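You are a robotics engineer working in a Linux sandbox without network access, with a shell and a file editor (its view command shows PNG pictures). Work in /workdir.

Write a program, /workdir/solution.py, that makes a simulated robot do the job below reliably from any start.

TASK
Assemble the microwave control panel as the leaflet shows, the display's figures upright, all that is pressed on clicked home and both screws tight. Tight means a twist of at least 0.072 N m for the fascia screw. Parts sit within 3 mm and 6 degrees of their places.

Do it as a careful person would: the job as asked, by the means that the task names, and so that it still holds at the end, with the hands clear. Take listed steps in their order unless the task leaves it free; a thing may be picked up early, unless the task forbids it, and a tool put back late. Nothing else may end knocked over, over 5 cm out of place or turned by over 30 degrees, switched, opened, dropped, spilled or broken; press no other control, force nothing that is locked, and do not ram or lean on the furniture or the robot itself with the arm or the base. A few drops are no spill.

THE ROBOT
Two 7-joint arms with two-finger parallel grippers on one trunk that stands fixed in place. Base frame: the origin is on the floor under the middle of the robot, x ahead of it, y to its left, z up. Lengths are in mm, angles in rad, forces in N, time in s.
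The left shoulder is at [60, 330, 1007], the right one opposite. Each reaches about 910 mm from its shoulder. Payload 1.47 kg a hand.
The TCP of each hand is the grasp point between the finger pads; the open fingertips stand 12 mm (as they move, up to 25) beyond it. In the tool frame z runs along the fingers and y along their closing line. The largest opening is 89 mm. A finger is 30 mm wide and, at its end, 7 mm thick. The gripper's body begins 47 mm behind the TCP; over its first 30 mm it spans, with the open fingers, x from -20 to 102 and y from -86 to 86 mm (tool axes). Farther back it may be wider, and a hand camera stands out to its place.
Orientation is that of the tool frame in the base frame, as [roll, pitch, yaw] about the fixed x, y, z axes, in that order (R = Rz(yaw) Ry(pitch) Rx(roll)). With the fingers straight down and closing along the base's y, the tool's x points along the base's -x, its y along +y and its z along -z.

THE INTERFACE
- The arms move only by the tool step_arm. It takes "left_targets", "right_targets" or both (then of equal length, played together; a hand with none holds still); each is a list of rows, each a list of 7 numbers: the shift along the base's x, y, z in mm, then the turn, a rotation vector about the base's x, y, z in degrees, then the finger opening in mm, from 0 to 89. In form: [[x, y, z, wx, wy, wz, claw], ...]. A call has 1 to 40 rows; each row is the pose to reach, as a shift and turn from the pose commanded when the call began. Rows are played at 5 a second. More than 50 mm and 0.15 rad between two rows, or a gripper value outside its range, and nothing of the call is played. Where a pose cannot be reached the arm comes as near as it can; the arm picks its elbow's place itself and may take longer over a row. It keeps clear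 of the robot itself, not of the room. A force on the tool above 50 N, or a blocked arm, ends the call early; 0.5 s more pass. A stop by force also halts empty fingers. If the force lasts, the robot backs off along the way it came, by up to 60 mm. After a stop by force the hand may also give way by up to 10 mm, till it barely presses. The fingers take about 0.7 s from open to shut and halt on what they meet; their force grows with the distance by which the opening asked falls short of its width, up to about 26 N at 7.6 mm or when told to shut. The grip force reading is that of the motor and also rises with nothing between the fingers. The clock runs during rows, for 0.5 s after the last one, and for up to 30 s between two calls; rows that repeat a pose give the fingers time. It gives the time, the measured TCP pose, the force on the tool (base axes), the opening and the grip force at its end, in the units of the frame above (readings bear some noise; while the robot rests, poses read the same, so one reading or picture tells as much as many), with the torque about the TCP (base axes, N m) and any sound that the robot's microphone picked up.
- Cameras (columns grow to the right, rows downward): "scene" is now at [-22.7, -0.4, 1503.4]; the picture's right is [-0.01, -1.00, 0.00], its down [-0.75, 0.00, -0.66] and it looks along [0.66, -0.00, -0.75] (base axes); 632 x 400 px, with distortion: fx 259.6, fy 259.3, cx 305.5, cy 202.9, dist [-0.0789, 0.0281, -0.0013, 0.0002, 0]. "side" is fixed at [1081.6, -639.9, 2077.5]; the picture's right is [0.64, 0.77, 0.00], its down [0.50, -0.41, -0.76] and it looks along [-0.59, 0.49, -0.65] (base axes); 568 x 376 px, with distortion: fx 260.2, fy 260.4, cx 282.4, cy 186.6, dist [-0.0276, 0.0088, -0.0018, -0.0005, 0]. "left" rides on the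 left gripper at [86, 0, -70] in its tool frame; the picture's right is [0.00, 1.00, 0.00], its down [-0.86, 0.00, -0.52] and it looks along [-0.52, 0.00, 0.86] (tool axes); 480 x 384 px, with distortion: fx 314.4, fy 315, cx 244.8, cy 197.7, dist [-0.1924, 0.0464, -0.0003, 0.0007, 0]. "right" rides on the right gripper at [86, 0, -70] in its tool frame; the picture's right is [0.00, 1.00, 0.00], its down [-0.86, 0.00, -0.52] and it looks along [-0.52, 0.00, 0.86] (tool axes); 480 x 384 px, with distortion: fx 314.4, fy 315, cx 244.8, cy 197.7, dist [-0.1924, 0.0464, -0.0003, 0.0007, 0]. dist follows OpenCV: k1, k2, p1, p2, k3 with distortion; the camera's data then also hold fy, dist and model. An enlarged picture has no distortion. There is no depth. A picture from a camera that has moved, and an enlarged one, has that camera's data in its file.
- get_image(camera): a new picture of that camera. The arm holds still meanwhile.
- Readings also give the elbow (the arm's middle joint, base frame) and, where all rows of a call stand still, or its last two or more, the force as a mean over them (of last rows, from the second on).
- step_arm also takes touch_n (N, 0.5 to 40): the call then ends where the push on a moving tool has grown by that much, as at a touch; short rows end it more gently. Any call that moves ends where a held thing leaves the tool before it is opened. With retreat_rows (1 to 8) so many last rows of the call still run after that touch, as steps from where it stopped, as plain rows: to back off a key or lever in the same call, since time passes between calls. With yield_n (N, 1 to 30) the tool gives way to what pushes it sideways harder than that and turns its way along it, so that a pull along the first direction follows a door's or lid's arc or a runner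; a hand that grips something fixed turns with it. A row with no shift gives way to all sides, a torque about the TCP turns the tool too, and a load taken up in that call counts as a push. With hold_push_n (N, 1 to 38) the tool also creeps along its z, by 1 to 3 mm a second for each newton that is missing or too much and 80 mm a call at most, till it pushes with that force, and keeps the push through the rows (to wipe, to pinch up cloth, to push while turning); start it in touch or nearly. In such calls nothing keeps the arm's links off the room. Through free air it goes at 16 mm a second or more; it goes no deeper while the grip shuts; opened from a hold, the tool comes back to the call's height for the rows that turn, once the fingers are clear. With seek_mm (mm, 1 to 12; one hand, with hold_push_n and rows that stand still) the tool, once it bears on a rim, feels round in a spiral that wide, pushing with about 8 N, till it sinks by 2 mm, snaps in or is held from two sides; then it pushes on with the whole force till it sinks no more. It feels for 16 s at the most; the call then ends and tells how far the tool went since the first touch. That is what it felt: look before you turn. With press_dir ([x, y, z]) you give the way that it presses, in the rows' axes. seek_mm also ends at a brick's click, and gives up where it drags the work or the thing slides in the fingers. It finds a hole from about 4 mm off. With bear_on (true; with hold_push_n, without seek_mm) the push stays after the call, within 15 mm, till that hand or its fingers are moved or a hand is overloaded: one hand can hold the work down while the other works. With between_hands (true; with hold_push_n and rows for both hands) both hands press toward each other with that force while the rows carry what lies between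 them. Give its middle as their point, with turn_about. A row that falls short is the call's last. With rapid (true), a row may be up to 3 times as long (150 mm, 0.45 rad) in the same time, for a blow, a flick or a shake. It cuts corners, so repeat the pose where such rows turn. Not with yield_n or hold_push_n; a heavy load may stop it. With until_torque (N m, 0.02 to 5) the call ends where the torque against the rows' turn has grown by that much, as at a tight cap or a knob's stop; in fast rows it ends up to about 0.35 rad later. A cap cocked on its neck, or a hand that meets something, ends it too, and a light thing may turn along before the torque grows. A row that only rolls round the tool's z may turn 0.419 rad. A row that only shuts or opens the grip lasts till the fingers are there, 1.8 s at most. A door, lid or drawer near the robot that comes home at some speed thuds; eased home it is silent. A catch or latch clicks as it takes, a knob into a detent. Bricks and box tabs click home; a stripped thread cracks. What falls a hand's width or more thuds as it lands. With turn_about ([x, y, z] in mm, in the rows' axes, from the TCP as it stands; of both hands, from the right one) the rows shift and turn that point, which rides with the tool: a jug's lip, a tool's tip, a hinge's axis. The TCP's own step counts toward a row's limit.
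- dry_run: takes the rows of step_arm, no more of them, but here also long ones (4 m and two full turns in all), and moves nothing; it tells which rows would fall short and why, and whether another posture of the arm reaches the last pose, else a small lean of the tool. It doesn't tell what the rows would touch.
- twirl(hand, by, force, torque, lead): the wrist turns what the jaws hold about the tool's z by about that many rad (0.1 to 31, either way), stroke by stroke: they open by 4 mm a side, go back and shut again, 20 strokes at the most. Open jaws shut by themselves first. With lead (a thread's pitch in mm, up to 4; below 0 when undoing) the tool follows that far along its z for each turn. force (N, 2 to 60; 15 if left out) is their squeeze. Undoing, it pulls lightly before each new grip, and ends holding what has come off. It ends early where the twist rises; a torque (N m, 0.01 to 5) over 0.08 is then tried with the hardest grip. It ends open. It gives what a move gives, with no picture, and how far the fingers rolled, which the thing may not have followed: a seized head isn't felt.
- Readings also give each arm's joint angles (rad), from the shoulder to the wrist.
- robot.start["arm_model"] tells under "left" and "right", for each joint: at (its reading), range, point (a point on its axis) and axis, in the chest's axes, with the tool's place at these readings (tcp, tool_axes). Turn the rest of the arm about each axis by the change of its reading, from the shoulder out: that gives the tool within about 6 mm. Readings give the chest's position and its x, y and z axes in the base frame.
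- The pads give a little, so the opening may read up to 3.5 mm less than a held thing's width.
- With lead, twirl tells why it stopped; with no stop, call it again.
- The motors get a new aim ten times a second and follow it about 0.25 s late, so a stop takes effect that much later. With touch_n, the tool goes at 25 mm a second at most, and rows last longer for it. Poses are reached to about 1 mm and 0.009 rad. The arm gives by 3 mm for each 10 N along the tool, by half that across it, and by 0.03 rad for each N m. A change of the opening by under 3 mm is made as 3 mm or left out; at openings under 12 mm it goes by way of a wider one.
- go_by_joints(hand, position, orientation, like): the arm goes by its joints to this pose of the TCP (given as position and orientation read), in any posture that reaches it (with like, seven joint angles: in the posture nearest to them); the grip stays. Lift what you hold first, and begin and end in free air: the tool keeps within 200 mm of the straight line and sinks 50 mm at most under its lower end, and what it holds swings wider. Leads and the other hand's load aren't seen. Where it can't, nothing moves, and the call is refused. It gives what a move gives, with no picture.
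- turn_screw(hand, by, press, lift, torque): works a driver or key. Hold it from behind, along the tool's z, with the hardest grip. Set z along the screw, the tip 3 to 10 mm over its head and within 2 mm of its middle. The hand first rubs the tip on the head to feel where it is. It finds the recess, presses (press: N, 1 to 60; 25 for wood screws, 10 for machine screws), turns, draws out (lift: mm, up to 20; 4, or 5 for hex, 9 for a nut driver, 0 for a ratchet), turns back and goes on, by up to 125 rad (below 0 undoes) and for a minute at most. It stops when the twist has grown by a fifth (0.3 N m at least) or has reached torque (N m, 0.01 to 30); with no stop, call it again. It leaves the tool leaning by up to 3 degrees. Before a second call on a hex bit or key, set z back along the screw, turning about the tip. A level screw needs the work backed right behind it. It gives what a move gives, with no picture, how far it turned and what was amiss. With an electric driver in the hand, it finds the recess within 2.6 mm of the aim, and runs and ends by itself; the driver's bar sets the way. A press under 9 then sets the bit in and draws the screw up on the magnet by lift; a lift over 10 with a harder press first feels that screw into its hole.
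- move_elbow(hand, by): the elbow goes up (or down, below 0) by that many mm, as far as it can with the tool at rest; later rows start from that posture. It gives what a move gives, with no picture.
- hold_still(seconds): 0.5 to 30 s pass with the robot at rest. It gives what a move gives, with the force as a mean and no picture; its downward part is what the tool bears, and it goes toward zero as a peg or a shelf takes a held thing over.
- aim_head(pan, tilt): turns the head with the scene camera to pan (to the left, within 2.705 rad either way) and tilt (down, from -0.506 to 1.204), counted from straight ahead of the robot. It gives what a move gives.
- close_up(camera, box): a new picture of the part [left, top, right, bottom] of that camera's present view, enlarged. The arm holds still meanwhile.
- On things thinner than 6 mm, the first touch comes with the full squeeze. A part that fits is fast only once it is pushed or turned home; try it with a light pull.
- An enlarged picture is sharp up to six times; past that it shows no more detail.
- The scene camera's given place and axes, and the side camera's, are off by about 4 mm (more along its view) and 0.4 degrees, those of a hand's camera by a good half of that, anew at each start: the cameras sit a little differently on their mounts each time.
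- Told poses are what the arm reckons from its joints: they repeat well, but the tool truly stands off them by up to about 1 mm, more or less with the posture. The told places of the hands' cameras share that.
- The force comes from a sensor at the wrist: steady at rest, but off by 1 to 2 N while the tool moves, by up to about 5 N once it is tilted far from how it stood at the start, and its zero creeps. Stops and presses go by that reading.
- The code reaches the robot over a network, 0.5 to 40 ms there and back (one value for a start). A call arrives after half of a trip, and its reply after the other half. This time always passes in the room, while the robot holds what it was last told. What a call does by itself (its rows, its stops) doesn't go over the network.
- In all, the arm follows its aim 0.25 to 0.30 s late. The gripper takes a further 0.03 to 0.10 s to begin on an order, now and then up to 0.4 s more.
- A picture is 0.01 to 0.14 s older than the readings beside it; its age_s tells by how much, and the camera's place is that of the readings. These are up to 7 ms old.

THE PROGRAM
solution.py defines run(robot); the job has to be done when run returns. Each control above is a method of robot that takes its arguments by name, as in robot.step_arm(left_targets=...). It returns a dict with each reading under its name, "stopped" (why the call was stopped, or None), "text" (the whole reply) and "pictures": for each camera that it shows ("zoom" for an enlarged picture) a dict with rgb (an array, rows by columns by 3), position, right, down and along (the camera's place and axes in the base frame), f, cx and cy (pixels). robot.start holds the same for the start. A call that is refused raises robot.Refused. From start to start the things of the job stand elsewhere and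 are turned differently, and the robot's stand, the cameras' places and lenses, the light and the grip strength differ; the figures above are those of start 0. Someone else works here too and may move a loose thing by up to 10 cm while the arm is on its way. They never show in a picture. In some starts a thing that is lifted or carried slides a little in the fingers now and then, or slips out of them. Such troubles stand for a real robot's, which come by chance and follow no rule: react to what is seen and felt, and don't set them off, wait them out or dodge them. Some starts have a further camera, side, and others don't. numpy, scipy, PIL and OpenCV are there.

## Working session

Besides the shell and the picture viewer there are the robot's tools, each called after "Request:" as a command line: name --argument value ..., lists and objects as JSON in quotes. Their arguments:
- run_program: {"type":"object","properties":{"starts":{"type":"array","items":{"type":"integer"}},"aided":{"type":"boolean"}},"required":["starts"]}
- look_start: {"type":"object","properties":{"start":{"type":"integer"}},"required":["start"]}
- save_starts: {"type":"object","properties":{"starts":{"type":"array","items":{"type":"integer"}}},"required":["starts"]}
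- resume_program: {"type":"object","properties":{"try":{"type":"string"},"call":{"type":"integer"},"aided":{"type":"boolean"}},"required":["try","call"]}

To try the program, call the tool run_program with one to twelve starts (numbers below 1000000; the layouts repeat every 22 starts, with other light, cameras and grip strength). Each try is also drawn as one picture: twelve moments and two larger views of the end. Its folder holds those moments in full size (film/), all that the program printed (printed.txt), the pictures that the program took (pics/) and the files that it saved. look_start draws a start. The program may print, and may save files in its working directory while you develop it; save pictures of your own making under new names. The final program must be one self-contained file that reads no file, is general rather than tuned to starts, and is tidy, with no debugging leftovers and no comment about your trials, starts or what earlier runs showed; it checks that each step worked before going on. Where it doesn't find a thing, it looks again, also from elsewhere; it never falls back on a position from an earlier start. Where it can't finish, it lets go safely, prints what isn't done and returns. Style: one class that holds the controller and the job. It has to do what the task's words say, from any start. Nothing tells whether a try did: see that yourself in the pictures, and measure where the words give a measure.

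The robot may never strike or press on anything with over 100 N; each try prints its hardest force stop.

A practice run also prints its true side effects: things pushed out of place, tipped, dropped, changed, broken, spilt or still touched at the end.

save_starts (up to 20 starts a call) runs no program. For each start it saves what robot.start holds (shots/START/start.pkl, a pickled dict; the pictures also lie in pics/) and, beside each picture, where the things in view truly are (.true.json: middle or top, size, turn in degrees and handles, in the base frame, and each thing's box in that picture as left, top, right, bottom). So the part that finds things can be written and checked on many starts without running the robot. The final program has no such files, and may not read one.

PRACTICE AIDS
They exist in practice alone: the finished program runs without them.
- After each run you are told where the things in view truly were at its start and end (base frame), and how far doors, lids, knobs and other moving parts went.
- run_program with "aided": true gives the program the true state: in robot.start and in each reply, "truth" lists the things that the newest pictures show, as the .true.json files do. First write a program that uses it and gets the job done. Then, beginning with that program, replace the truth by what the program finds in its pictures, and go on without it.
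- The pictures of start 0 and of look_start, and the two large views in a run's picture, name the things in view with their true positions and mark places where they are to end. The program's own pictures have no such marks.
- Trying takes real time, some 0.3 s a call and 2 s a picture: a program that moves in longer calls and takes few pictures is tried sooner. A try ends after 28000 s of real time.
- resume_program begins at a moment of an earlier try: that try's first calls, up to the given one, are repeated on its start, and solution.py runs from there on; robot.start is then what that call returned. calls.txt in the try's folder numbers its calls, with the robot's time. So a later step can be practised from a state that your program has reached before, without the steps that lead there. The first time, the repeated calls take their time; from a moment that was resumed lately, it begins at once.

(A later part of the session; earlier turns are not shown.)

```bash
cd /workdir; sed -n 1,420p src/main.py
```

```text
"""Assembles the microwave control panel with two arms and their hand cameras.

Lengths are in mm, angles in degrees and poses are 4 x 4 matrices. A part's frame lies in the middle
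of its underside, with u along it, v across it and z up.
"""
from itertools import product
from types import SimpleNamespace

import cv2
import numpy as np
from numpy.linalg import inv, norm
from scipy.optimize import linear_sum_assignment
from scipy.spatial.transform import Rotation


def shift(x=0.0, y=0.0, z=0.0):
    return motion([x, y, z, 0, 0, 0])


def spin(x=0.0, y=0.0, z=0.0):
    return motion([0, 0, 0, x, y, z])


def motion(six):
    """The pose of a shift and a rotation vector."""
    pose = np.eye(4)
    pose[:3, :3] = cv2.Rodrigues(np.radians(np.array(six[3:], float)))[0]
    pose[:3, 3] = six[:3]
    return pose


def change(start, end):
    """The shift and the rotation vector that lead from one pose to another."""
    turn = Rotation.from_matrix(end[:3, :3] @ start[:3, :3].T).as_rotvec(degrees=True)
    return np.r_[end[:3, 3] - start[:3, 3], turn]


def moved(pose, six):
    """The pose, shifted and turned about its own origin."""
    result = spin(*six[3:]) @ pose
    result[:3, 3] = pose[:3, 3] + six[:3]
    return result


def carry(pose, points):
    return np.asarray(points, float) @ pose[:3, :3].T + pose[:3, 3]


def best(results):
    """The one of several (thing, quality) pairs with the highest quality."""
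    return max(results, key=lambda result: result[1])


def lie_of(pose):
    """The one of the ways to lie on the table that a pose comes nearest to."""
    return max(LIES, key=lambda lie: lie[2, :3] @ pose[2, :3])


def placed(shape, u, v, z):
    return [(a + u, b + v, c, d, low + z, high + z) for a, b, c, d, low, high in shape]


# A shape lists blocks as (u, v, half length, half width, bottom, top). A block without a width is
# round, and one without a height is a mark or a hole in a surface.
ENDS = (-1, 1)
STEMS = (-13, 13, 39, 65, 91)
SHAPES = {
    "housing": [(0, 0, 176, 36, 3.3, 10.9)]
    + [(158 * end, 0, 8.5, 24.5, 12, 36.3) for end in ENDS]
    + [(158 * end, 0, 6.45, 22.5, 39.2, 39.2) for end in ENDS]
    + [(158 * end, 0, 2.15, 0, 39.2, 39.2) for end in ENDS]
    + [(138 * end, 14, 2.1, 0, 16.3, 23) for end in ENDS],
    "board": [(0, 0, 146, 22, 0, 1.6), (-11.2, 8.35, 12.9, 10.35, 1.6, 19.3)]
    + [(138 * end, 14, 2.3, 0, 1.6, 1.6) for end in ENDS]
    + [(126 * end, 0, 6, 6, 1.6, 9.6) for end in ENDS]
    + [(126 * end, 0, 3, 0, 9.6, 34.3) for end in ENDS]
    + [(u, -12, 5, 5, 1.6, 5.6) for u in STEMS]
    + [(u, -12, 2.4, 0, 5.6, 32.2) for u in STEMS]
    + [(u, 11, 5.3, 1.8, 1.6, 6.6) for u in (30.85, 68.6)]
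    + [(-70, 0, 15.8, 1.9, 1.6, 6.1), (103.3, 12, 2.2, 0, 1.6, 6.6)],
    "fascia": [(0, 0, 170, 28, 0, 29.5), (-70, 0, 29.1, 13.1, 29.5, 29.5)]
    + [(158 * end, 0, 2.6, 0, 29.5, 29.5) for end in ENDS]
    + [(126 * end, 0, 3.95, 0, 29.5, 29.5) for end in ENDS]
    + [(u, -12, 3.46, 0, 29.5, 29.5) for u in STEMS]
    + [(u, 11.2, 7.9, 1.5, 29.5, 29.5) for u in STEMS],
    "display": [(0, 0, 27.9, 11.9, 0, 22.6)],
    "relay": [(0, 0, 9.9, 6.9, 0, 16.5)],
    "buzzer": [(0, 0, 6.9, 0, 0, 13.5), (0, 0, 1.2, 0, 13.5, 13.5)],
    "knob": [(0, 0, 14.8, 0, 0, 16.4), (0, 0, 12.45, 0, 16.6, 16.6)],
    "button": [(0, 0, 7.65, 0, 0, 11.45)],
    "screw": [(0, 0, 4.4, 0, 14, 16.8), (0, 0, 2.5, 0, 1.5, 14)],
    "block": [(0, 0, 35, 16, 0, 16)],
}
SOCKETS = {"display": (16.1, 2.2), "relay": (5.6, 2.1), "buzzer": (2.5, 0), "knob": (3.3, 0), "button": (2.7, 0)}

# Colours as (brightness, red over green, blue over green): logarithms, relative to the table's.
PALETTE = [
    ("table", 0, 0, 0), ("table", -0.22, 0, 0), ("dark", -0.6, -0.16, 0), ("dark", -1.1, -0.03, 0),
    ("grey", 0.05, -0.2, 0), ("white", 0.6, -0.19, 0), ("wood", 0, 0.04, -0.37),
    ("orange", -0.15, 0.38, -0.7), ("orange", 0.1, 0.27, -0.35), ("yellow", 0.2, -0.05, -0.85), ("red", -0.15, 0.6, -0.03),
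    ("green", -0.35, -0.65, -0.42), ("blue", -0.1, -0.43, 0.38), ("mint", -0.2, -0.55, -0.05),
    ("violet", -0.3, 0, 0.35),
]
TONE = np.float32([[0.1, 1, 0], [0.1, -1, -1], [0.1, 0, 1]])
BUTTONS = ("blue", "yellow", "white", "red", "green")


def kind(shape, colours, side, *, handle=0, floor=3.0, stands=0.0, symmetry=360, push=8, within=3.0):
    """A kind of part: on which side it is looked for first, which block the fingers take and how far
    above that block's foot they end, how high it stands, the turn that leaves it the same, and the
    push that has to bring it within some height of its seat."""
    return dict(shape=SHAPES[shape], colours=colours, side=side, handle=SHAPES[shape][handle], floor=floor,
                stands=stands, symmetry=symmetry, push=push, within=within, support=[], socket=SOCKETS.get(shape))


KINDS = {
    "housing": kind("housing", ("dark",), 0),
    "board": kind("board", ("green", "mint", "yellow"), 0, handle=1, floor=5.5, stands=10, push=4),
    "fascia": kind("fascia", ("grey", "white"), 0),
    "block": kind("block", ("wood",), -1, symmetry=180),
    "screw": kind("screw", (), -1, floor=-3.2, stands=8, symmetry=15, push=4),
    "display": kind("display", ("dark", "grey", "white", "mint"), 1, push=16),
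    "relay": kind("relay", ("orange",), 1, symmetry=180),
    "buzzer": kind("buzzer", ("dark", "grey"), 1, symmetry=15),
    "knob": kind("knob", ("dark", "grey", "white"), 1, symmetry=15, within=5),
    **{colour + " button": kind("button", (colour,), -1, symmetry=15, within=4) for colour in BUTTONS},
}


def new_part(name):
    return SimpleNamespace(name=name, pose=None, **KINDS[name])


# Where the parts belong, in the housing's frame.
BOARD_SEAT = (0, 0, 16)
BOARD_PARTS = {(-70, 0, 17.6): "display", (103.3, 12, 17.6): "buzzer",
               (30.85, 11, 17.6): "relay", (68.6, 11, 17.6): "relay"}
FASCIA_SEAT = (0, 0, 12)
FASCIA_TOP = 41.5
SCREW_SEATS = {"left": (-158, 0, 32.3), "right": (158, 0, 32.3)}
BUTTON_SEATS = [(u, -12, 43) for u in STEMS]
KNOB_SEATS = [(126 * end, 0, 43.7) for end in ENDS]
BLOCK_HOLES = (-18, 18)
SCREW_TURNS = 7
TIGHT = 0.085

SIDE = {"left": 1, "right": -1}
OTHER = {"left": "right", "right": "left"}
DOWN = [0, 0, -1]
TABLE = 740.0
CRUISE = 885.0
REACH = 640.0
FINGERS_DOWN = spin(z=90) @ spin(x=180)
EITHER_WAY = (spin(), spin(z=180))
UPRIGHT, ON_SIDE, ON_END, ON_TOP = LIES = (spin(), spin(x=90), spin(x=90) @ spin(z=90), spin(x=180))
LOOKOUTS = [("left", 570, 320), ("left", 570, 30), ("right", 570, -250),
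            ("right", 640, -60), ("left", 660, 220), ("right", 660, -330), ("left", 520, 420)]
MAP = np.stack(np.meshgrid(np.arange(440, 1000, 2.0), np.arange(-640, 640, 2.0), indexing="ij"), -1)
FLAT = (20, 20, 2, 0, 0, 20)
LENS_SLACK = np.array([2.5, 2.5, 4, 0.25, 0.25, 0.25, 0.005])
TRIES = 5


class PanelAssembler:
    """The robot's controller and the job. A step that did not work raises RuntimeError."""

    def __init__(self, robot):
        self.robot, self.state = robot, dict(robot.start)
        self.aim = {hand: self.pose(hand) for hand in SIDE}
        self.claw = {hand: min(89.0, self.state[hand + "_opening"]) for hand in SIDE}
        self.optics = {hand: robot.start["pictures"][hand] for hand in SIDE}
        self.mount = {}
        for hand, picture in self.optics.items():
            camera = shift(*picture["position"])
            camera[:3, :3] = Rotation.from_matrix(
                np.c_[picture["right"], picture["down"], picture["along"]]).as_matrix()
            self.mount[hand] = inv(self.aim[hand]) @ camera
        self.lens = {hand: np.zeros(7) for hand in SIDE}
        self.clicks = 0
        self.held = {}
        self.fallen = set()
        self.clicked = False
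        self.panel = new_part("housing")
        self.names = {BOARD_SEAT: "board", **BOARD_PARTS, **dict.fromkeys(SCREW_SEATS.values(), "screw"),
                      **dict.fromkeys(KNOB_SEATS, "knob")}

    # Moving

    def call(self, control, **arguments):
        reply = getattr(self.robot, control)(**arguments)
        self.state.update(reply)
        self.clicks += any(sound in str(reply.get("heard")) for sound in ("snap", "click"))
        return reply

    def pose(self, hand):
        pose = shift(*self.state[hand + "_position"])
        pose[:3, :3] = Rotation.from_euler("xyz", self.state[hand + "_orientation"]).as_matrix()
        return pose

    def force(self, hand):
        return np.array(self.state[hand + "_ft_force"], float)

    def play(self, paths, **options):
        """Plays a list of poses for each hand and returns why it stopped early, if it did."""
        rows = {hand + "_targets": [[*change(self.aim[hand], pose).tolist(), float(self.claw[hand])] for pose in path]
                for hand, path in paths.items()}
        stopped = self.call("step_arm", **rows, **options)["stopped"]
        pressing = "hold_push_n" in options
        for hand, path in paths.items():
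            if len(paths) == 1 and not pressing and norm(change(path[-1], self.pose(hand))[:3]) > 8:
                stopped = stopped or "the hand fell short"
            self.aim[hand] = self.pose(hand) if stopped or pressing else path[-1]
        if self.held and "left the tool" in str(stopped):
            raise RuntimeError("the part slipped out of the fingers")
        return stopped

    @staticmethod
    def way(start, end, step, count=1):
        """Poses on the straight way between two, at most a step apart."""
        six = change(start, end)
        count = max(count, int(np.ceil(max(norm(six[:3]) / step, norm(six[3:]) / 8))))
        return [moved(start, six * index / count) for index in range(1, count + 1)]

    def glide(self, hand, goal, step=30, **options):
        return self.play({hand: self.way(self.aim[hand], goal, step)}, **options)

    def rise(self, hand, height, step=15):
        self.glide(hand, shift(z=height) @ self.aim[hand], step)

    def grip(self, hand, opening):
        if opening != self.claw[hand]:
            self.claw[hand] = opening
            self.play({hand: [self.aim[hand]] * 2})
        return self.state[hand + "_opening"]

    def roll(self, hand, centre, angle):
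        """Rolls the hand about its own axis to an angle from the centre pose."""
        now = inv(centre) @ self.aim[hand]
        angles = np.linspace(np.degrees(np.arctan2(now[1, 0], now[0, 0])), angle, 10)
        self.play({hand: [centre @ spin(z=angle) for angle in angles]})

    def downward(self, hand):
        """The way to press for a straight push: somewhat inward, as the loaded arm bends outward."""
        inward = (60, 330 * SIDE[hand]) - self.aim[hand][:2, 3]
        return [*(0.35 * inward / norm(inward)).tolist(), -1]

    def push(self, hand, force):
        """Presses what is held down with this force, giving way sideways, and eases off again."""
        for newtons in (force, 2)[:1 + (force > 5)]:
            self.play({hand: [self.aim[hand]] * 10}, hold_push_n=newtons, press_dir=DOWN, yield_n=1)

    def press(self, hand):
        """Presses straight down, harder and harder till something clicks, and eases off again."""
        free, clicks = self.force(hand), self.clicks
        for newtons in (14, 20, 26, 32, 37, 37):
            relief = shift(*(self.force(hand) - free)[:2] / 6)
            self.play({hand: [relief @ self.aim[hand]] * 8}, hold_push_n=newtons, press_dir=self.downward(hand))
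            if self.clicks > clicks:
                break
        self.play({hand: [self.aim[hand]] * 8}, hold_push_n=2, press_dir=self.downward(hand))

    @staticmethod
    def stretch(hand, pose):
        """How far the wrist's centre is from the shoulder with the tool at this pose."""
        arm = carry(pose, (0, 0, -247)) - (60, 330 * SIDE[hand], 1007)
        along = arm @ pose[:3, 2]
        return np.hypot(along, norm(arm - along * pose[:3, 2]) - 76)

    @staticmethod
    def twist(hand, pose):
        """How far the hand's camera is turned from facing away from the shoulder."""
        arm = complex(pose[0, 3] - 60, pose[1, 3] - 330 * SIDE[hand])
        return np.angle(complex(-pose[1, 1], pose[0, 1]) / arm, deg=True)

    def reachable(self, hand, pose):
        return abs(self.twist(hand, pose)) < 125 and all(
            self.stretch(hand, shift(z=height) @ pose) < REACH for height in (0, 45))

    def overhead(self, hand, pose):
        """The pose raised to a height fit for travel, and drawn in as far as the arm needs."""
        pose = shift(z=max(0, CRUISE - pose[2, 3])) @ pose
        while self.stretch(hand, pose) > REACH:
            inward = (60, 330 * SIDE[hand]) - pose[:2, 3]
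            pose = shift(*4 * inward / norm(inward)) @ pose
        return pose

    def posture(self, hand, goal):
        """Joint angles that reach the pose with the elbow up."""
        model = self.robot.start["arm_model"][hand]
        limits = np.array(model["range"]) + (0.12, -0.12)
        home = shift(*model["tcp"])
        home[:3, :3] = Rotation.from_matrix(np.array(model["tool_axes"]).T).as_matrix()
        bearing = np.arctan2(goal[1, 3] - 330 * SIDE[hand], goal[0, 3] - 60)
        angles = np.array([-SIDE[hand] * bearing, 0.5, 0, 1.5, 0, 1.0, SIDE[hand] * np.radians(self.twist(hand, goal))])
        for _ in range(60):
            link, points, axes = shift(*self.state["chest position"]), [], []
            for point, axis, turn in zip(np.array(model["point"]), np.array(model["axis"]), angles - model["at"]):
                points.append(carry(link, point)), axes.append(link[:3, :3] @ axis)
                link = link @ shift(*point) @ spin(*np.degrees(turn) * axis) @ shift(*-point)
            error = change(link @ home, goal) * (1, 1, 1, 3.5, 3.5, 3.5)
            if norm(error) < 0.1:
                break
            slopes = np.c_[np.cross(axes, carry(link, home[:3, 3]) - points), 200 * np.array(axes)].T
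            step = slopes.T @ np.linalg.solve(slopes @ slopes.T + 25 * np.eye(6), error)
            angles = np.clip(angles + step * min(1, 0.3 / abs(step).max()), *limits.T)
        return angles.tolist()

    def leap(self, hand, goal):
        """Moves the arm by its joints, through free air."""
        stopped = self.call("go_by_joints", hand=hand, position=goal[:3, 3].tolist(), like=self.posture(hand, goal),
                            orientation=Rotation.from_matrix(goal[:3, :3]).as_euler("xyz").tolist())["stopped"]
        self.aim[hand] = self.pose(hand) if stopped else goal
        if stopped:
            raise RuntimeError(f"the {hand} arm stopped on its way: {stopped}")

    def swing(self, hand, goal):
        """Takes the hand to the place over the goal, high above everything on the table."""
        if self.aim[hand][2, 3] < CRUISE - 5:
            self.glide(hand, self.overhead(hand, self.aim[hand]))
        goal = self.overhead(hand, goal)
        if abs(change(self.aim[hand], goal)).max() > 0.1:
            try:
                self.leap(hand, goal)
            except self.robot.Refused:
                self.leap(hand, shift(520, 200 * SIDE[hand], 950) @ spin(x=180))
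                self.leap(hand, goal)

    def park(self, hand):
        self.swing(hand, shift(430, 480 * SIDE[hand], 1000) @ spin(x=180))

    def travel(self, hand, goal):
        self.park(OTHER[hand])
        self.swing(hand, goal)

    # Seeing

    def look(self, hand, focus=None, radius=None):
        """A picture without distortion of a ball around the focus, or of all that the camera sees."""
        optics, lens = self.optics[hand], self.lens[hand]
        size = np.array(optics["rgb"].shape[1::-1], float)
        middle = half = size / 2
        if focus is not None:
            local = carry(inv(self.pose(hand) @ self.mount[hand]), focus)
            slope = local[:2] / local[2]
            bend = 1 + optics["dist"][0] * (slope @ slope) + optics["dist"][1] * (slope @ slope) ** 2
            half = size * np.clip(radius * optics["f"] / local[2] / size[1], 1 / 12, 1 / 2)
            middle = np.clip(optics["f"] * bend * slope + (optics["cx"], optics["cy"]), half, size - half)
        picture = self.call("close_up", camera=hand, box=np.r_[middle - half, middle + half].tolist())["pictures"]["zoom"]
        image = picture["rgb"].astype(np.float32)
        image *= 140 / np.percentile(image.mean(2), 90)
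        tool, gap = self.pose(hand), self.state[hand + "_opening"] / 2
        blockers = [([(0, (gap + 7) * end, 15, 7, -47, self.fingertips(2 * gap)) for end in ENDS], tool)]
        if hand in self.held:
            blockers.append((self.held[hand].shape, tool @ self.held[hand].in_hand))
        return SimpleNamespace(image=cv2.GaussianBlur(image, (0, 0), 0.5 if half[0] > 150 else 1.0), tool=tool,
                               camera=tool @ self.mount[hand] @ motion(lens[:6]), f=picture["f"] * (1 + lens[6]),
                               centre=np.array([picture["cx"], picture["cy"]]), blockers=blockers, jolt=np.zeros(3))

    def facing(self, hand, focus, distance, axes):
        """The pose with these axes from which the hand's camera looks at the focus."""
        camera = axes @ self.mount[hand]
        return shift(*(focus - distance * camera[:3, 2] - camera[:3, 3])) @ axes

    @staticmethod
    def project(view, camera, points):
        local = carry(inv(camera), points)
        return local[..., :2] / np.maximum(local[..., 2:], 1) * view.f + view.centre

    @staticmethod
    def sample(image, pixels):
        pixels = pixels.astype(np.float32)
        return cv2.remap(image, pixels[..., 0], pixels[..., 1], cv2.INTER_LINEAR)

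    @staticmethod
    def outline(shape, eye):
        """Points on the edges of a shape as seen from the eye, and the edges' directions."""
        lines, rows = [], []
        for u, v, length, width, low, high in shape:
            if width:
                posts = [(u + i * length, v + j * width) for i, j in ((1, 1), (-1, 1), (-1, -1), (1, -1))]
                lines += [((*posts[i - 1], z), (*posts[i], z)) for i in range(4) for z in {low, high}]
            else:
                angle = np.linspace(0, 2 * np.pi, int(10 + 3 * length), endpoint=False)
                cos, sin = np.cos(angle), np.sin(angle)
                rows += [np.c_[u + length * cos, v + length * sin, z + 0 * cos, -sin, cos, 0 * cos]
                         for z in {low, high}]
                way = complex(eye[0] - u, eye[1] - v)
                flanks = np.angle(way) + np.arccos(min(1, length / abs(way))) * np.array(ENDS)
                posts = np.c_[u + length * np.cos(flanks), v + length * np.sin(flanks)]
            lines += [((*post, low), (*post, high)) for post in posts if high - low > 3]
        for start, end in np.array(lines, float):
            size = norm(end - start)
            steps = np.linspace(0, 1, int(3 + size / (1.5 + size / 100)))[1:-1, None]
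            rows.append(np.c_[start + steps * (end - start), (end - start) / size + 0 * steps])
        return np.hsplit(np.vstack(rows), 2)

    @staticmethod
    def hidden(shape, points, eye, give=0.12):
        """Which points the shape hides from the eye."""
        ray = eye - points + 1e-7
        result = np.zeros(len(points), bool)
        for u, v, length, width, low, high in shape:
            if high == low:
                continue
            first = ((u - length + give, v - (width or length) + give, low + give) - points) / ray
            second = ((u + length - give, v + (width or length) - give, high - give) - points) / ray
            near, far = np.minimum(first, second).max(1), np.maximum(first, second).min(1)
            if not width:
                offset, flat = points[:, :2] - (u, v), (ray[:, :2] ** 2).sum(1)
                middle = -(offset * ray[:, :2]).sum(1) / flat
                half = middle ** 2 - ((offset ** 2).sum(1) - (length - give) ** 2) / flat
                half = np.sqrt(np.maximum(half, 0))
                near, far = np.maximum(near, middle - half), np.minimum(far, middle + half)
            result |= (far > np.maximum(near, 0)) & (near < 1)
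        return result

    def visible(self, view, shape, pose):
        """The camera in the part's frame, and the edge points that it sees with their directions."""
        camera = inv(pose) @ view.camera
        eye = camera[:3, 3]
```

```bash
cd /workdir; sed -n 420,800p src/main.py
```

```text
        eye = camera[:3, 3]
        points, along = self.outline(shape, eye)
        pixels = self.project(view, camera, points)
        across = np.cross(along, points - eye)
        keep = (pixels > 8).all(1) & (pixels < np.array(view.image.shape[1::-1]) - 8).all(1)
        keep &= norm(across, axis=1) > 0.25 * norm(points - eye, axis=1)
        keep[keep] = ~self.hidden(shape, points[keep], eye)
        for blocker, place in view.blockers:
            local = inv(place) @ pose
            keep[keep] = ~self.hidden(blocker, carry(local, points[keep]), carry(local, eye), -1)
        return camera, points[keep], along[keep], across[keep] / norm(across[keep], axis=1)[:, None]

    def search(self, shape, pose, views, span, twist):
        """Shifts and turns the pose over a grid till the shape's edges lie best on the pictures'."""
        step = max(0.75, span / 10)
        steps = np.arange(-round(span / step), round(span / step) + 1) * step
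        lie = lie_of(pose)
        offsets = carry(inv(lie), list(product(steps, steps, [0])))
        seen = [(view, *self.visible(view, shape, pose)) for view in views]
        cloud = np.vstack([entry[2] for entry in seen])
        if len(cloud) < 12:
            return pose
        pivot = cloud.mean(0)
        count = int(np.radians(twist) * norm(cloud - pivot, axis=1).max() / (1.5 * step))
        turns = [shift(*pivot) @ spin(*angle * lie[2, :3]) @ shift(*-pivot)
                 for angle in np.arange(-count, count + 1) * twist / max(count, 1)]
        score = np.zeros((len(turns), len(offsets)))
        for view, camera, points, along, _ in seen:
            if not len(points):
                continue
            points, along = points[::1 + len(cloud) // 500], along[::1 + len(cloud) // 500]
            zoom = min(1, 1.7 / step * norm(points.mean(0) - camera[:3, 3]) / view.f)
            image = cv2.resize(view.image, None, fx=zoom, fy=zoom, interpolation=cv2.INTER_AREA)
            slope = (cv2.Sobel(image, -1, 1, 0) + 1j * cv2.Sobel(image, -1, 0, 1)) / 8
            field = (slope ** 2).sum(2) / ((abs(slope) ** 2).sum(2) + 12)
            field = cv2.GaussianBlur(np.dstack([field.real, field.imag]), (0, 0), 0.8)
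            for row, turn in zip(score, turns):
                pixels = self.project(view, camera, carry(turn, points))
                way = (self.project(view, camera, carry(turn, points + along)) - pixels) @ (1, 1j)
                way = (way / abs(way)) ** 2
                pixels = self.project(view, camera, (carry(turn, points) + offsets[:, None]).reshape(-1, 3))
                found = self.sample(field, (pixels.reshape(len(offsets), -1, 2) + 0.5) * zoom - 0.5)
                row -= found[..., 0] @ way.real + found[..., 1] @ way.imag
        turn, offset = np.unravel_index(score.argmax(), score.shape)
        return pose @ shift(*offsets[offset]) @ turns[turn]

    def edges(self, view, shape, pose, window):
        """For each visible edge point: how far off the picture's edge lies, and how clear it is."""
        camera, points, along, across = self.visible(view, shape, pose)
        if not len(points):
            return camera, points, across, np.zeros(0), np.zeros(0)
        pixel = norm(points - camera[:3, 3], axis=1).mean() / view.f
        window = max(window, 2.5 * pixel)
        step = max(0.6 * pixel, 0.08)
        reach = np.arange(-int(window / step) - 2, int(window / step) + 3) * step
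        probes = points[:, None] + reach[:, None] * across[:, None]
        profile = sum(self.sample(view.image, self.project(view, camera, probes + side * along[:, None]))
                      for side in (-0.4, 0, 0.4)) / 3
        slope = norm(profile[:, 2:] - profile[:, :-2], axis=2) / (2 * step) * max(pixel, 0.15)
        before, here, after = slope[:, :-2], slope[:, 1:-1], slope[:, 2:]
        peaks = here * ((here >= before) & (here > after))
        index = np.argmax(np.sqrt(peaks) * np.exp(-0.7 * (reach[2:-2] / window) ** 2), 1)
        before, here, after, peaks = (values[np.arange(len(index)), index] for values in (before, here, after, peaks))
        fraction = np.clip(0.5 * (before - after) / np.minimum(before - 2 * here + after, -1e-6), -1, 1)
        return camera, points, across, reach[2:-2][index] + step * fraction, np.clip((peaks - 1) / 3, 0, 1)

    def fit(self, shape, pose, views, slack=FLAT, lens=None, pivot=np.eye(4)):
        """Refines a pose on the pictures' edges, and the camera's own errors if a lens is given.

        Slack tells how far the pose may stray along and about the pivot's axes. Returns the pose and
        the share of the edges that were found, in the free direction where that share is least.
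        """
        spread = np.r_[slack, LENS_SLACK * (lens is not None), [0.15 * (len(views) > 1)] * 3 * len(views)]
        state = np.concatenate([np.zeros(13)] + [view.jolt for view in views])
        for window in (2.5, 1.6, 1, 0.7, 0.7):
            rows, gaps, clear = [], [], []
            for index, view in enumerate(views):
                jolt = slice(13 + 3 * index, 16 + 3 * index)
                view = SimpleNamespace(**vars(view))
                view.camera = view.camera @ motion(state[6:12]) @ shift(*state[jolt])
                view.f *= 1 + state[12]
                trial = pose @ pivot @ motion(state[:6]) @ inv(pivot)
                camera, points, across, gap, strength = self.edges(view, shape, trial, window)
                local, normal = carry(inv(camera), points), across @ camera[:3, :3]
                points, across = carry(inv(pivot), points), across @ pivot[:3, :3]
                row = np.zeros((len(points), len(state)))
                row[:, :13] = np.c_[across, np.radians(np.cross(points, across)), -normal,
                                    -np.radians(np.cross(local, normal)), (normal * local)[:, :2].sum(1)]
                row[:, jolt] = -normal
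                rows.append(row), gaps.append(gap), clear.append(strength)
            rows, gaps, clear = np.vstack(rows), np.concatenate(gaps), np.concatenate(clear)
            if len(gaps) < 12:
                return pose, 0.0
            gaps, scaled = gaps + rows @ state, rows * spread
            for _ in range(3):
                weight = 6 * clear / (1 + ((gaps - rows @ state) / (0.45 * window)) ** 2) ** 2
                normal = scaled.T * weight
                state = spread * np.linalg.solve(normal @ scaled + np.eye(len(state)), normal @ gaps)
        if lens is not None:
            lens += state[6:13]
        angles = np.arange(8 if slack[1] >= slack[0] else 1) * np.pi / 8
        ways = (rows[:, :2] @ [np.cos(angles), np.sin(angles)]) ** 2
        found = clear * (abs(gaps - rows @ state) < 0.45)
        return pose @ pivot @ motion(state[:6]) @ inv(pivot), float((found @ ways / (ways.sum(0) + 1)).min())

    def match(self, shape, pose, views, span=8, twist=0, slack=FLAT):
        return self.fit(shape, self.search(shape, pose, views, span, twist), views, slack, pivot=inv(lie_of(pose)))

    def chart(self, view, height):
        """Names the colour of each cell of a map of the table, seen at this height above it."""
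        pixels = self.project(view, view.camera, np.dstack([MAP, np.full(MAP.shape[:2], TABLE + height)]))
        seen = self.sample(np.ones(view.image.shape[:2], np.float32), pixels) > 0.99
        tone = np.log(self.sample(view.image, pixels) + 4) @ TONE
        tone -= np.median(tone[seen & (abs(MAP - (690, 20)) < (190, 460)).all(2)], 0)
        bare = (seen & (norm(tone, axis=2) < 0.1)).astype(np.float32)[..., None]
        blurred = cv2.blur(np.dstack([tone * bare, bare]), (41, 41))
        tone -= blurred[..., :3] / (blurred[..., 3:] + 0.02)
        samples = np.array([entry[1:] for entry in PALETTE]) * (0.3, 1, 1)
        nearest = (2 * tone @ samples.T - (samples ** 2).sum(1)).argmax(2)
        return np.where(seen, np.array([entry[0] for entry in PALETTE])[nearest], "")

    def candidates(self, view, shape, colours, count):
        """Poses where a patch of the part's size and colours lies on the table, likeliest first."""
        _, _, length, width, _, height = shape[0]
        names = self.chart(view, 0.75 * height)
        inside, ground = np.isin(names, colours).astype(np.float32), (names == "table").astype(np.float32)
        size = int(length / 2 + 12)
        cells = 2.0 * np.stack(np.mgrid[-size:size + 1, -size:size + 1], -1)
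        yaws = np.arange(-180, 0, min(10, 450 / length)) if width else [-90]
        scores = []
        for yaw in yaws:
            local = cells @ spin(z=yaw)[:2, :2]
            outside = (abs(local) - (length, width)).max(2) if width else norm(local, axis=2) - length
            core, rim = outside < -1, (outside > 2 + 0.15 * height) & (outside < 7 + 0.15 * height)
            scores.append(cv2.filter2D(inside, -1, core / core.sum())
                          * cv2.filter2D(0.5 * (1 - inside + ground), -1, rim / rim.sum()))
        peaks, poses = np.max(scores, 0), []
        while len(poses) < count and peaks.max() > 0.3:
            cell = np.unravel_index(peaks.argmax(), peaks.shape)
            yaw = yaws[np.argmax([score[cell] for score in scores])]
            poses.append(shift(*MAP[cell], TABLE) @ spin(z=yaw))
            peaks[norm(MAP - MAP[cell], axis=2) < length + 10] = 0
        return poses

    def legibility(self, view, pose):
        """How well the display's face shows its figures upright, if it lies in this pose."""
        text = cv2.putText(np.zeros((120, 400), np.uint8), "12:00", (10, 100), cv2.FONT_HERSHEY_SIMPLEX, 4, 255, 12)
        left, top, width, height = cv2.boundingRect(text)
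        text = cv2.resize(text[top:top + height, left:left + width], (76, 22), interpolation=cv2.INTER_AREA)
        v, u = np.mgrid[11:-11.1:-0.5, -26:26.1:0.5]
        cells = carry(pose, np.dstack([u, v, np.full(u.shape, SHAPES["display"][0][5])]))
        face = self.sample(view.image, self.project(view, view.camera, cells))[..., 1:].mean(2)
        face, text = (ink - cv2.GaussianBlur(ink, (0, 0), 4) for ink in (face, np.float32(np.pad(text, 3))))
        return cv2.matchTemplate(face, text, cv2.TM_CCOEFF_NORMED).max()

    # Finding

    def find(self, part):
        """Looks for a part from one lookout after another, and maps the free room around it."""
        inspect = self.inspect_long if part.shape[0][2] > 100 else self.inspect_small
        for hand, x, y in sorted(LOOKOUTS[:3], key=lambda spot: abs(spot[2] - 300 * part.side)) + LOOKOUTS[3:]:
            self.travel(hand, self.facing(hand, np.array([x, y, TABLE]), 480, spin(y=-36) @ spin(x=180)))
            if hand not in self.held:
                self.grip(hand, 89)
            overview = self.look(hand)
            guesses = self.candidates(overview, part.shape, part.colours, 6)
            for guess in [guess for guess in guesses if part is self.panel or not self.on_panel(guess)][:3]:
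                pose, quality = inspect(hand, part, shift(z=part.stands) @ guess)
                if quality > 0.45:
                    part.pose, part.room = pose, self.room(overview, part.shape, self.middle(part, pose))
                    return part
        raise RuntimeError(f"the {part.name} is nowhere to be seen")

    def inspect_long(self, hand, part, guess):
        """The pose of a long part near a guess, from three close pictures, and how well it fits."""
        _, _, length, _, _, height = part.shape[0]
        views = [self.look(hand, carry(guess, (u * length, 0, height)), 62) for u in (-0.8, 0, 0.8)]
        slack = (20, 20, 4, 0, 0, 20)
        pose, _ = best(self.match(part.shape, guess @ turn, views, 22, 3, slack) for turn in EITHER_WAY)
        pose, quality = best(self.fit(part.shape, pose @ turn, views, slack) for turn in EITHER_WAY)
        return shift(z=guess[2, 3] - pose[2, 3]) @ pose, quality

    def inspect_small(self, hand, part, guess):
        """The pose of a small part near a guess, and how well it fits. One that has fallen may lie any way."""
        _, _, length, width, _, height = part.shape[0]
        part.view = self.look(hand, carry(guess, (0, 0, height / 2)), 25 + 0.9 * length)
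        fallen, fits = part.name in self.fallen and part.socket, []
        for lie, turn in product(LIES[:3 if fallen else 1], (0,) if length > 20 else (0, 90)):
            pose = guess @ spin(z=turn) @ shift(z=self.halves(part, lie)[2]) @ lie @ shift(z=-height / 2)
            twist = 14 if length > 20 else 45 * bool(width or lie is not UPRIGHT)
            fits.append(self.match(part.shape, pose, [part.view], 11, twist, (20, 20, 0, 0, 0, 20)))
        pose, quality = best(fits)
        if quality > 0.45 and lie_of(pose) is UPRIGHT:
            flipped = pose @ shift(z=height) @ ON_TOP
            if fallen and self.fit([(0, 0, *part.socket, 0, 0)], flipped, [part.view], (0.5, 0.5, 0, 0, 0, 0))[1] > 0.5:
                return flipped, quality
            if part.name == "display":
                return best((pose @ turn, self.legibility(part.view, pose @ turn)) for turn in EITHER_WAY)
        return pose, quality

    @staticmethod
    def halves(part, lie):
        """Half the length, width and height of a part that lies this way."""
        _, _, length, width, _, height = part.shape[0]
        return abs(lie[:3, :3]) @ (length, width or length, height / 2)

    @staticmethod
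    def middle(part, pose):
        """The level frame in the middle of a part, however it lies."""
        return pose @ shift(z=part.shape[0][5] / 2) @ inv(lie_of(pose))

    def find_screw(self):
        """Finds the block, and a screw that stands in it."""
        block, screw, found = self.find(new_part("block")), new_part("screw"), []
        block.view.blockers.append((block.shape, block.pose))
        for u in BLOCK_HOLES:
            pose = block.pose @ shift(u, 0, screw.stands)
            found.append((self.match(screw.shape, pose, [block.view], 1, 0, (1, 1, 0, 0, 0, 0))[1], u))
        quality, u = max(found)
        if quality < 0.25:
            raise RuntimeError("no screw stands in the block")
        screw.pose, screw.room = block.pose @ shift(u, 0, screw.stands), block.room
        screw.support = placed(block.shape, -u, 0, -screw.stands)
        return screw

    def on_panel(self, pose):
        return (abs(carry(inv(self.panel.pose), pose[:3, 3])[:2]) < (176, 36)).all()

    def room(self, view, shape, pose):
        """How far each cell of the map is from anything but bare table and this part."""
        _, _, length, width, _, height = shape[0]
        local = (MAP - pose[:2, 3]) @ pose[:2, :2]
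        outside = (abs(local) - (length, width)).max(2) if width else norm(local, axis=2) - length
        free = (self.chart(view, 12) == "table") | (outside < 3 + 0.3 * height)
        return 2 * cv2.distanceTransform(cv2.medianBlur(free.astype(np.uint8), 3), cv2.DIST_L2, 5)

    def locate(self, hand, shape, pose, hover, focus, radius, slack=FLAT):
        """Measures a thing from two sides on the way to the hovering pose."""
        self.swing(hand, hover @ spin(z=np.copysign(70, self.twist(hand, hover))))
        views = [self.look(hand, focus, radius)]
        if self.glide(hand, hover):
            raise RuntimeError("the hand did not get to its place")
        views.append(self.look(hand, focus, radius))
        pose, quality = best(self.match(shape, shift(z=height) @ pose, views, 8, 3 * bool(shape[0][3]), slack)
                             for height in (0, -2.5, 2.5))
        if quality < 0.4:
            raise RuntimeError("it is not where it was seen")
        return pose

    def calibrate(self, hand):
        """Learns how the hand's camera sits by looking at the housing's end from many sides."""
        side, views = SIDE[hand], []
        focus = carry(self.panel.pose, (-145 * side, 0, 25))
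        for yaw, lean, distance in ((-90, (0, 0), 125), (0, (0, -25), 135), (0, (25 * side, 0), 135),
                                    (90, (0, 0), 125), (70, (0, 0), 230), (-70, (0, 0), 230)):
            self.travel(hand, shift(*focus) @ spin(*lean) @ spin(z=yaw) @ spin(x=180) @ shift(z=-distance))
            views.append(self.look(hand, focus, 46))
        pose = self.search(self.panel.shape, self.panel.pose, views, 10, 3)
        for view in views:
            view.jolt = (pose - self.search(self.panel.shape, pose, [view], 7, 0))[:3, 3] @ view.camera[:3, :3]
        lens = self.lens[hand].copy()
        pose, quality = self.fit(self.panel.shape, pose, views, FLAT, lens)
        if quality < 0.62:
            raise RuntimeError(f"the {hand} camera's pictures of the housing do not agree")
        self.lens[hand], self.panel.pose = lens, pose

    # Planning a grip

    @staticmethod
    def fingertips(opening):
        """How far the fingertips stand beyond the grasp point."""
        return np.interp(opening, (0, 12, 20, 30, 45, 60, 75, 89), (24.2, 24.8, 25, 24.8, 23.3, 21.2, 17.5, 12))

    def finger_points(self, span, play):
        """Points on the lower fingers, in the tool's frame, opened by this much on each side."""
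        return np.array([(x * min(1, 0.87 + back / 45), end * (span / 2 + y * (play + (7 if back < 10 else 14))),
                          self.fingertips(span) - back)
                         for x in np.linspace(-15, 15, 9) for y in (0, 0.25, 0.5, 0.75, 1) for end in ENDS
                         for back in (0, 5, 10, 15, 21, 28, 36)])

    @staticmethod
    def clearance(shape, points):
        """The least distance from the points to the shape's blocks."""
        least = 50.0
        for u, v, length, width, low, high in shape:
            flat = points[:, :2] - (u, v)
            flat = abs(flat) - (length, width) if width else norm(flat, axis=1)[:, None] - length
            gaps = np.c_[flat, np.maximum(low - points[:, 2], points[:, 2] - high)]
            least = min(least, (norm(np.maximum(gaps, 0), axis=1) + np.minimum(gaps.max(1), 0)).min())
        return least

    def grips(self, part):
        """All ways to hold a part, as (cost, tool's pose in the part's frame, width), cheapest first."""
        u, v, length, width, low, high = part.handle
        ways = []
        for turn, tilt, offset in product(range(0, 360, 90 if width else 15), range(0, 46, 4), (0, 4, 8)):
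            span = 2 * (width if width and turn % 180 else length)
            height = part.floor + 13 * np.sin(np.radians(tilt))
            if height - offset * np.tan(np.radians(tilt)) < 0.6 * (high - low) - 2.2:
                tip = shift(u, v, low) @ spin(z=turn) @ shift(0, offset, height) @ spin(x=tilt)
                ways.append((0.15 * (tilt + offset), tip @ FINGERS_DOWN @ shift(z=-self.fingertips(span)), span))
        return sorted(ways, key=lambda way: way[0])

    def plan(self, part, goal):
        """The best hand and grip for taking the part to the goal, or None."""
        chosen, least = None, np.inf
        rest = [block for block in part.shape if block != part.handle] if part.name == "board" else []
        for (cost, grip, span), hand in product(self.grips(part), SIDE):
            if cost >= least:
                break
            if not self.reachable(hand, goal @ grip):
                continue
            fingers = carry(grip, self.finger_points(span, 3))
            gap = min(self.clearance(rest, fingers),
                      self.clearance(self.panel.shape, carry(inv(self.panel.pose) @ goal, fingers)))
            cost += max(0, 2.5 - gap) ** 2 + abs(self.twist(hand, goal @ grip)) / 60
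            if gap < 0 or cost >= least:
                continue
            for turn in range(0, 360, part.symmetry):
                tool = part.pose @ spin(z=turn) @ grip
                if self.reachable(hand, tool):
                    cells = (carry(tool, self.finger_points(span, 5))[:, :2] - MAP[0, 0]) / 2
                    room = self.sample(part.room, cells[None, :, ::-1])
                    total = cost + 40 * np.clip(1 - room / 6, 0, 1).mean() + abs(self.twist(hand, tool)) / 60
                    if total < least:
                        chosen, least = SimpleNamespace(hand=hand, grip=grip, span=span, turn=spin(z=turn)), total
        return chosen

    def plan_press(self, shape, seat):
        """The best hand, and its pose in the panel's frame, for pressing on the part that was added last."""
        top, others, ways = shift(*seat) @ shift(z=shape[-1][5]), self.panel.shape[:-len(shape)], []
        for hand, turn, tilt in product(SIDE, range(0, 360, 30), range(0, 46, 5)):
            pose = top @ spin(z=turn) @ spin(x=tilt) @ FINGERS_DOWN @ shift(13 * bool(tilt), 0, -self.fingertips(0))
            tool = self.panel.pose @ pose
            if self.reachable(hand, tool):
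                gap = self.clearance(others, carry(pose, self.finger_points(0, 0)))
                detour = norm(change(self.aim[hand], tool)[:3]) / 1000 + abs(self.twist(hand, tool)) / 60
                ways.append((0.15 * tilt + max(0, 6 - gap) ** 2 + detour, hand, pose))
        if not ways:
            raise RuntimeError("no hand reaches the part")
        return min(ways, key=lambda way: way[0])[1:]

    # Handling a part with one hand

    def pick(self, part, plan):
        hand = plan.hand
        self.park(OTHER[hand])
        self.grip(hand, plan.span + 10)
        hover, height = shift(z=45) @ part.pose @ plan.turn @ plan.grip, part.pose[2, 3]
        part.pose = self.locate(hand, part.shape + part.support, part.pose, hover, carry(part.pose, (0, 0, 12)),
                                22 + 0.7 * part.shape[0][2]) @ plan.turn
        goal = shift(z=max(0, height - 0.5 - part.pose[2, 3])) @ part.pose @ plan.grip
        above = shift(z=40) @ goal
        if self.play({hand: self.way(self.aim[hand], above, 10) + self.way(above, goal, 5)}, touch_n=4):
            raise RuntimeError(f"the fingers met something over the {part.name}")
        if abs(self.grip(hand, 0) - plan.span) > 2.5:
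            self.grip(hand, plan.span + 10)
            raise RuntimeError(f"the fingers did not get the {part.name}")
        part.in_hand, part.span = inv(self.pose(hand)) @ part.pose, plan.span
        part.in_hand[1, 3] = inv(plan.grip)[1, 3]
        self.held[hand] = part
        self.measure_held(hand, carried=False)
        self.rise(hand, 45)

    def measure_held(self, hand, carried):
        """Measures how the part sits in the fingers: shutting shifts it along their pads, and while
        it is carried it may slide down."""
        part = self.held[hand]
        _, _, size, _, _, height = part.shape[0]
        view = self.look(hand, carry(self.pose(hand) @ part.in_hand, (0, 0, height / 2)), 14 + 0.8 * size)
        view.blockers.pop()
        pads = inv(part.in_hand) @ shift(z=18)
        pivot = shift(*pads[:3, 3]) @ spin(z=np.degrees(np.arctan2(-pads[0, 1], pads[1, 1])))
        slack = (0.4, 0.3, 3, 0.3, 2, 0.5) if carried else (2, 0.3, 0.5, 0.3, 2, 0.5)
        pose, quality = best(self.fit(part.shape, view.tool @ part.in_hand @ shift(z=-slide), [view], slack, pivot=pivot)
                             for slide in range(0, 9 if carried else 1, 2))
        if quality < 0.3:
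            raise RuntimeError(f"the {part.name} does not sit right in the fingers")
        part.in_hand = inv(view.tool) @ pose

    def release(self, hand):
```

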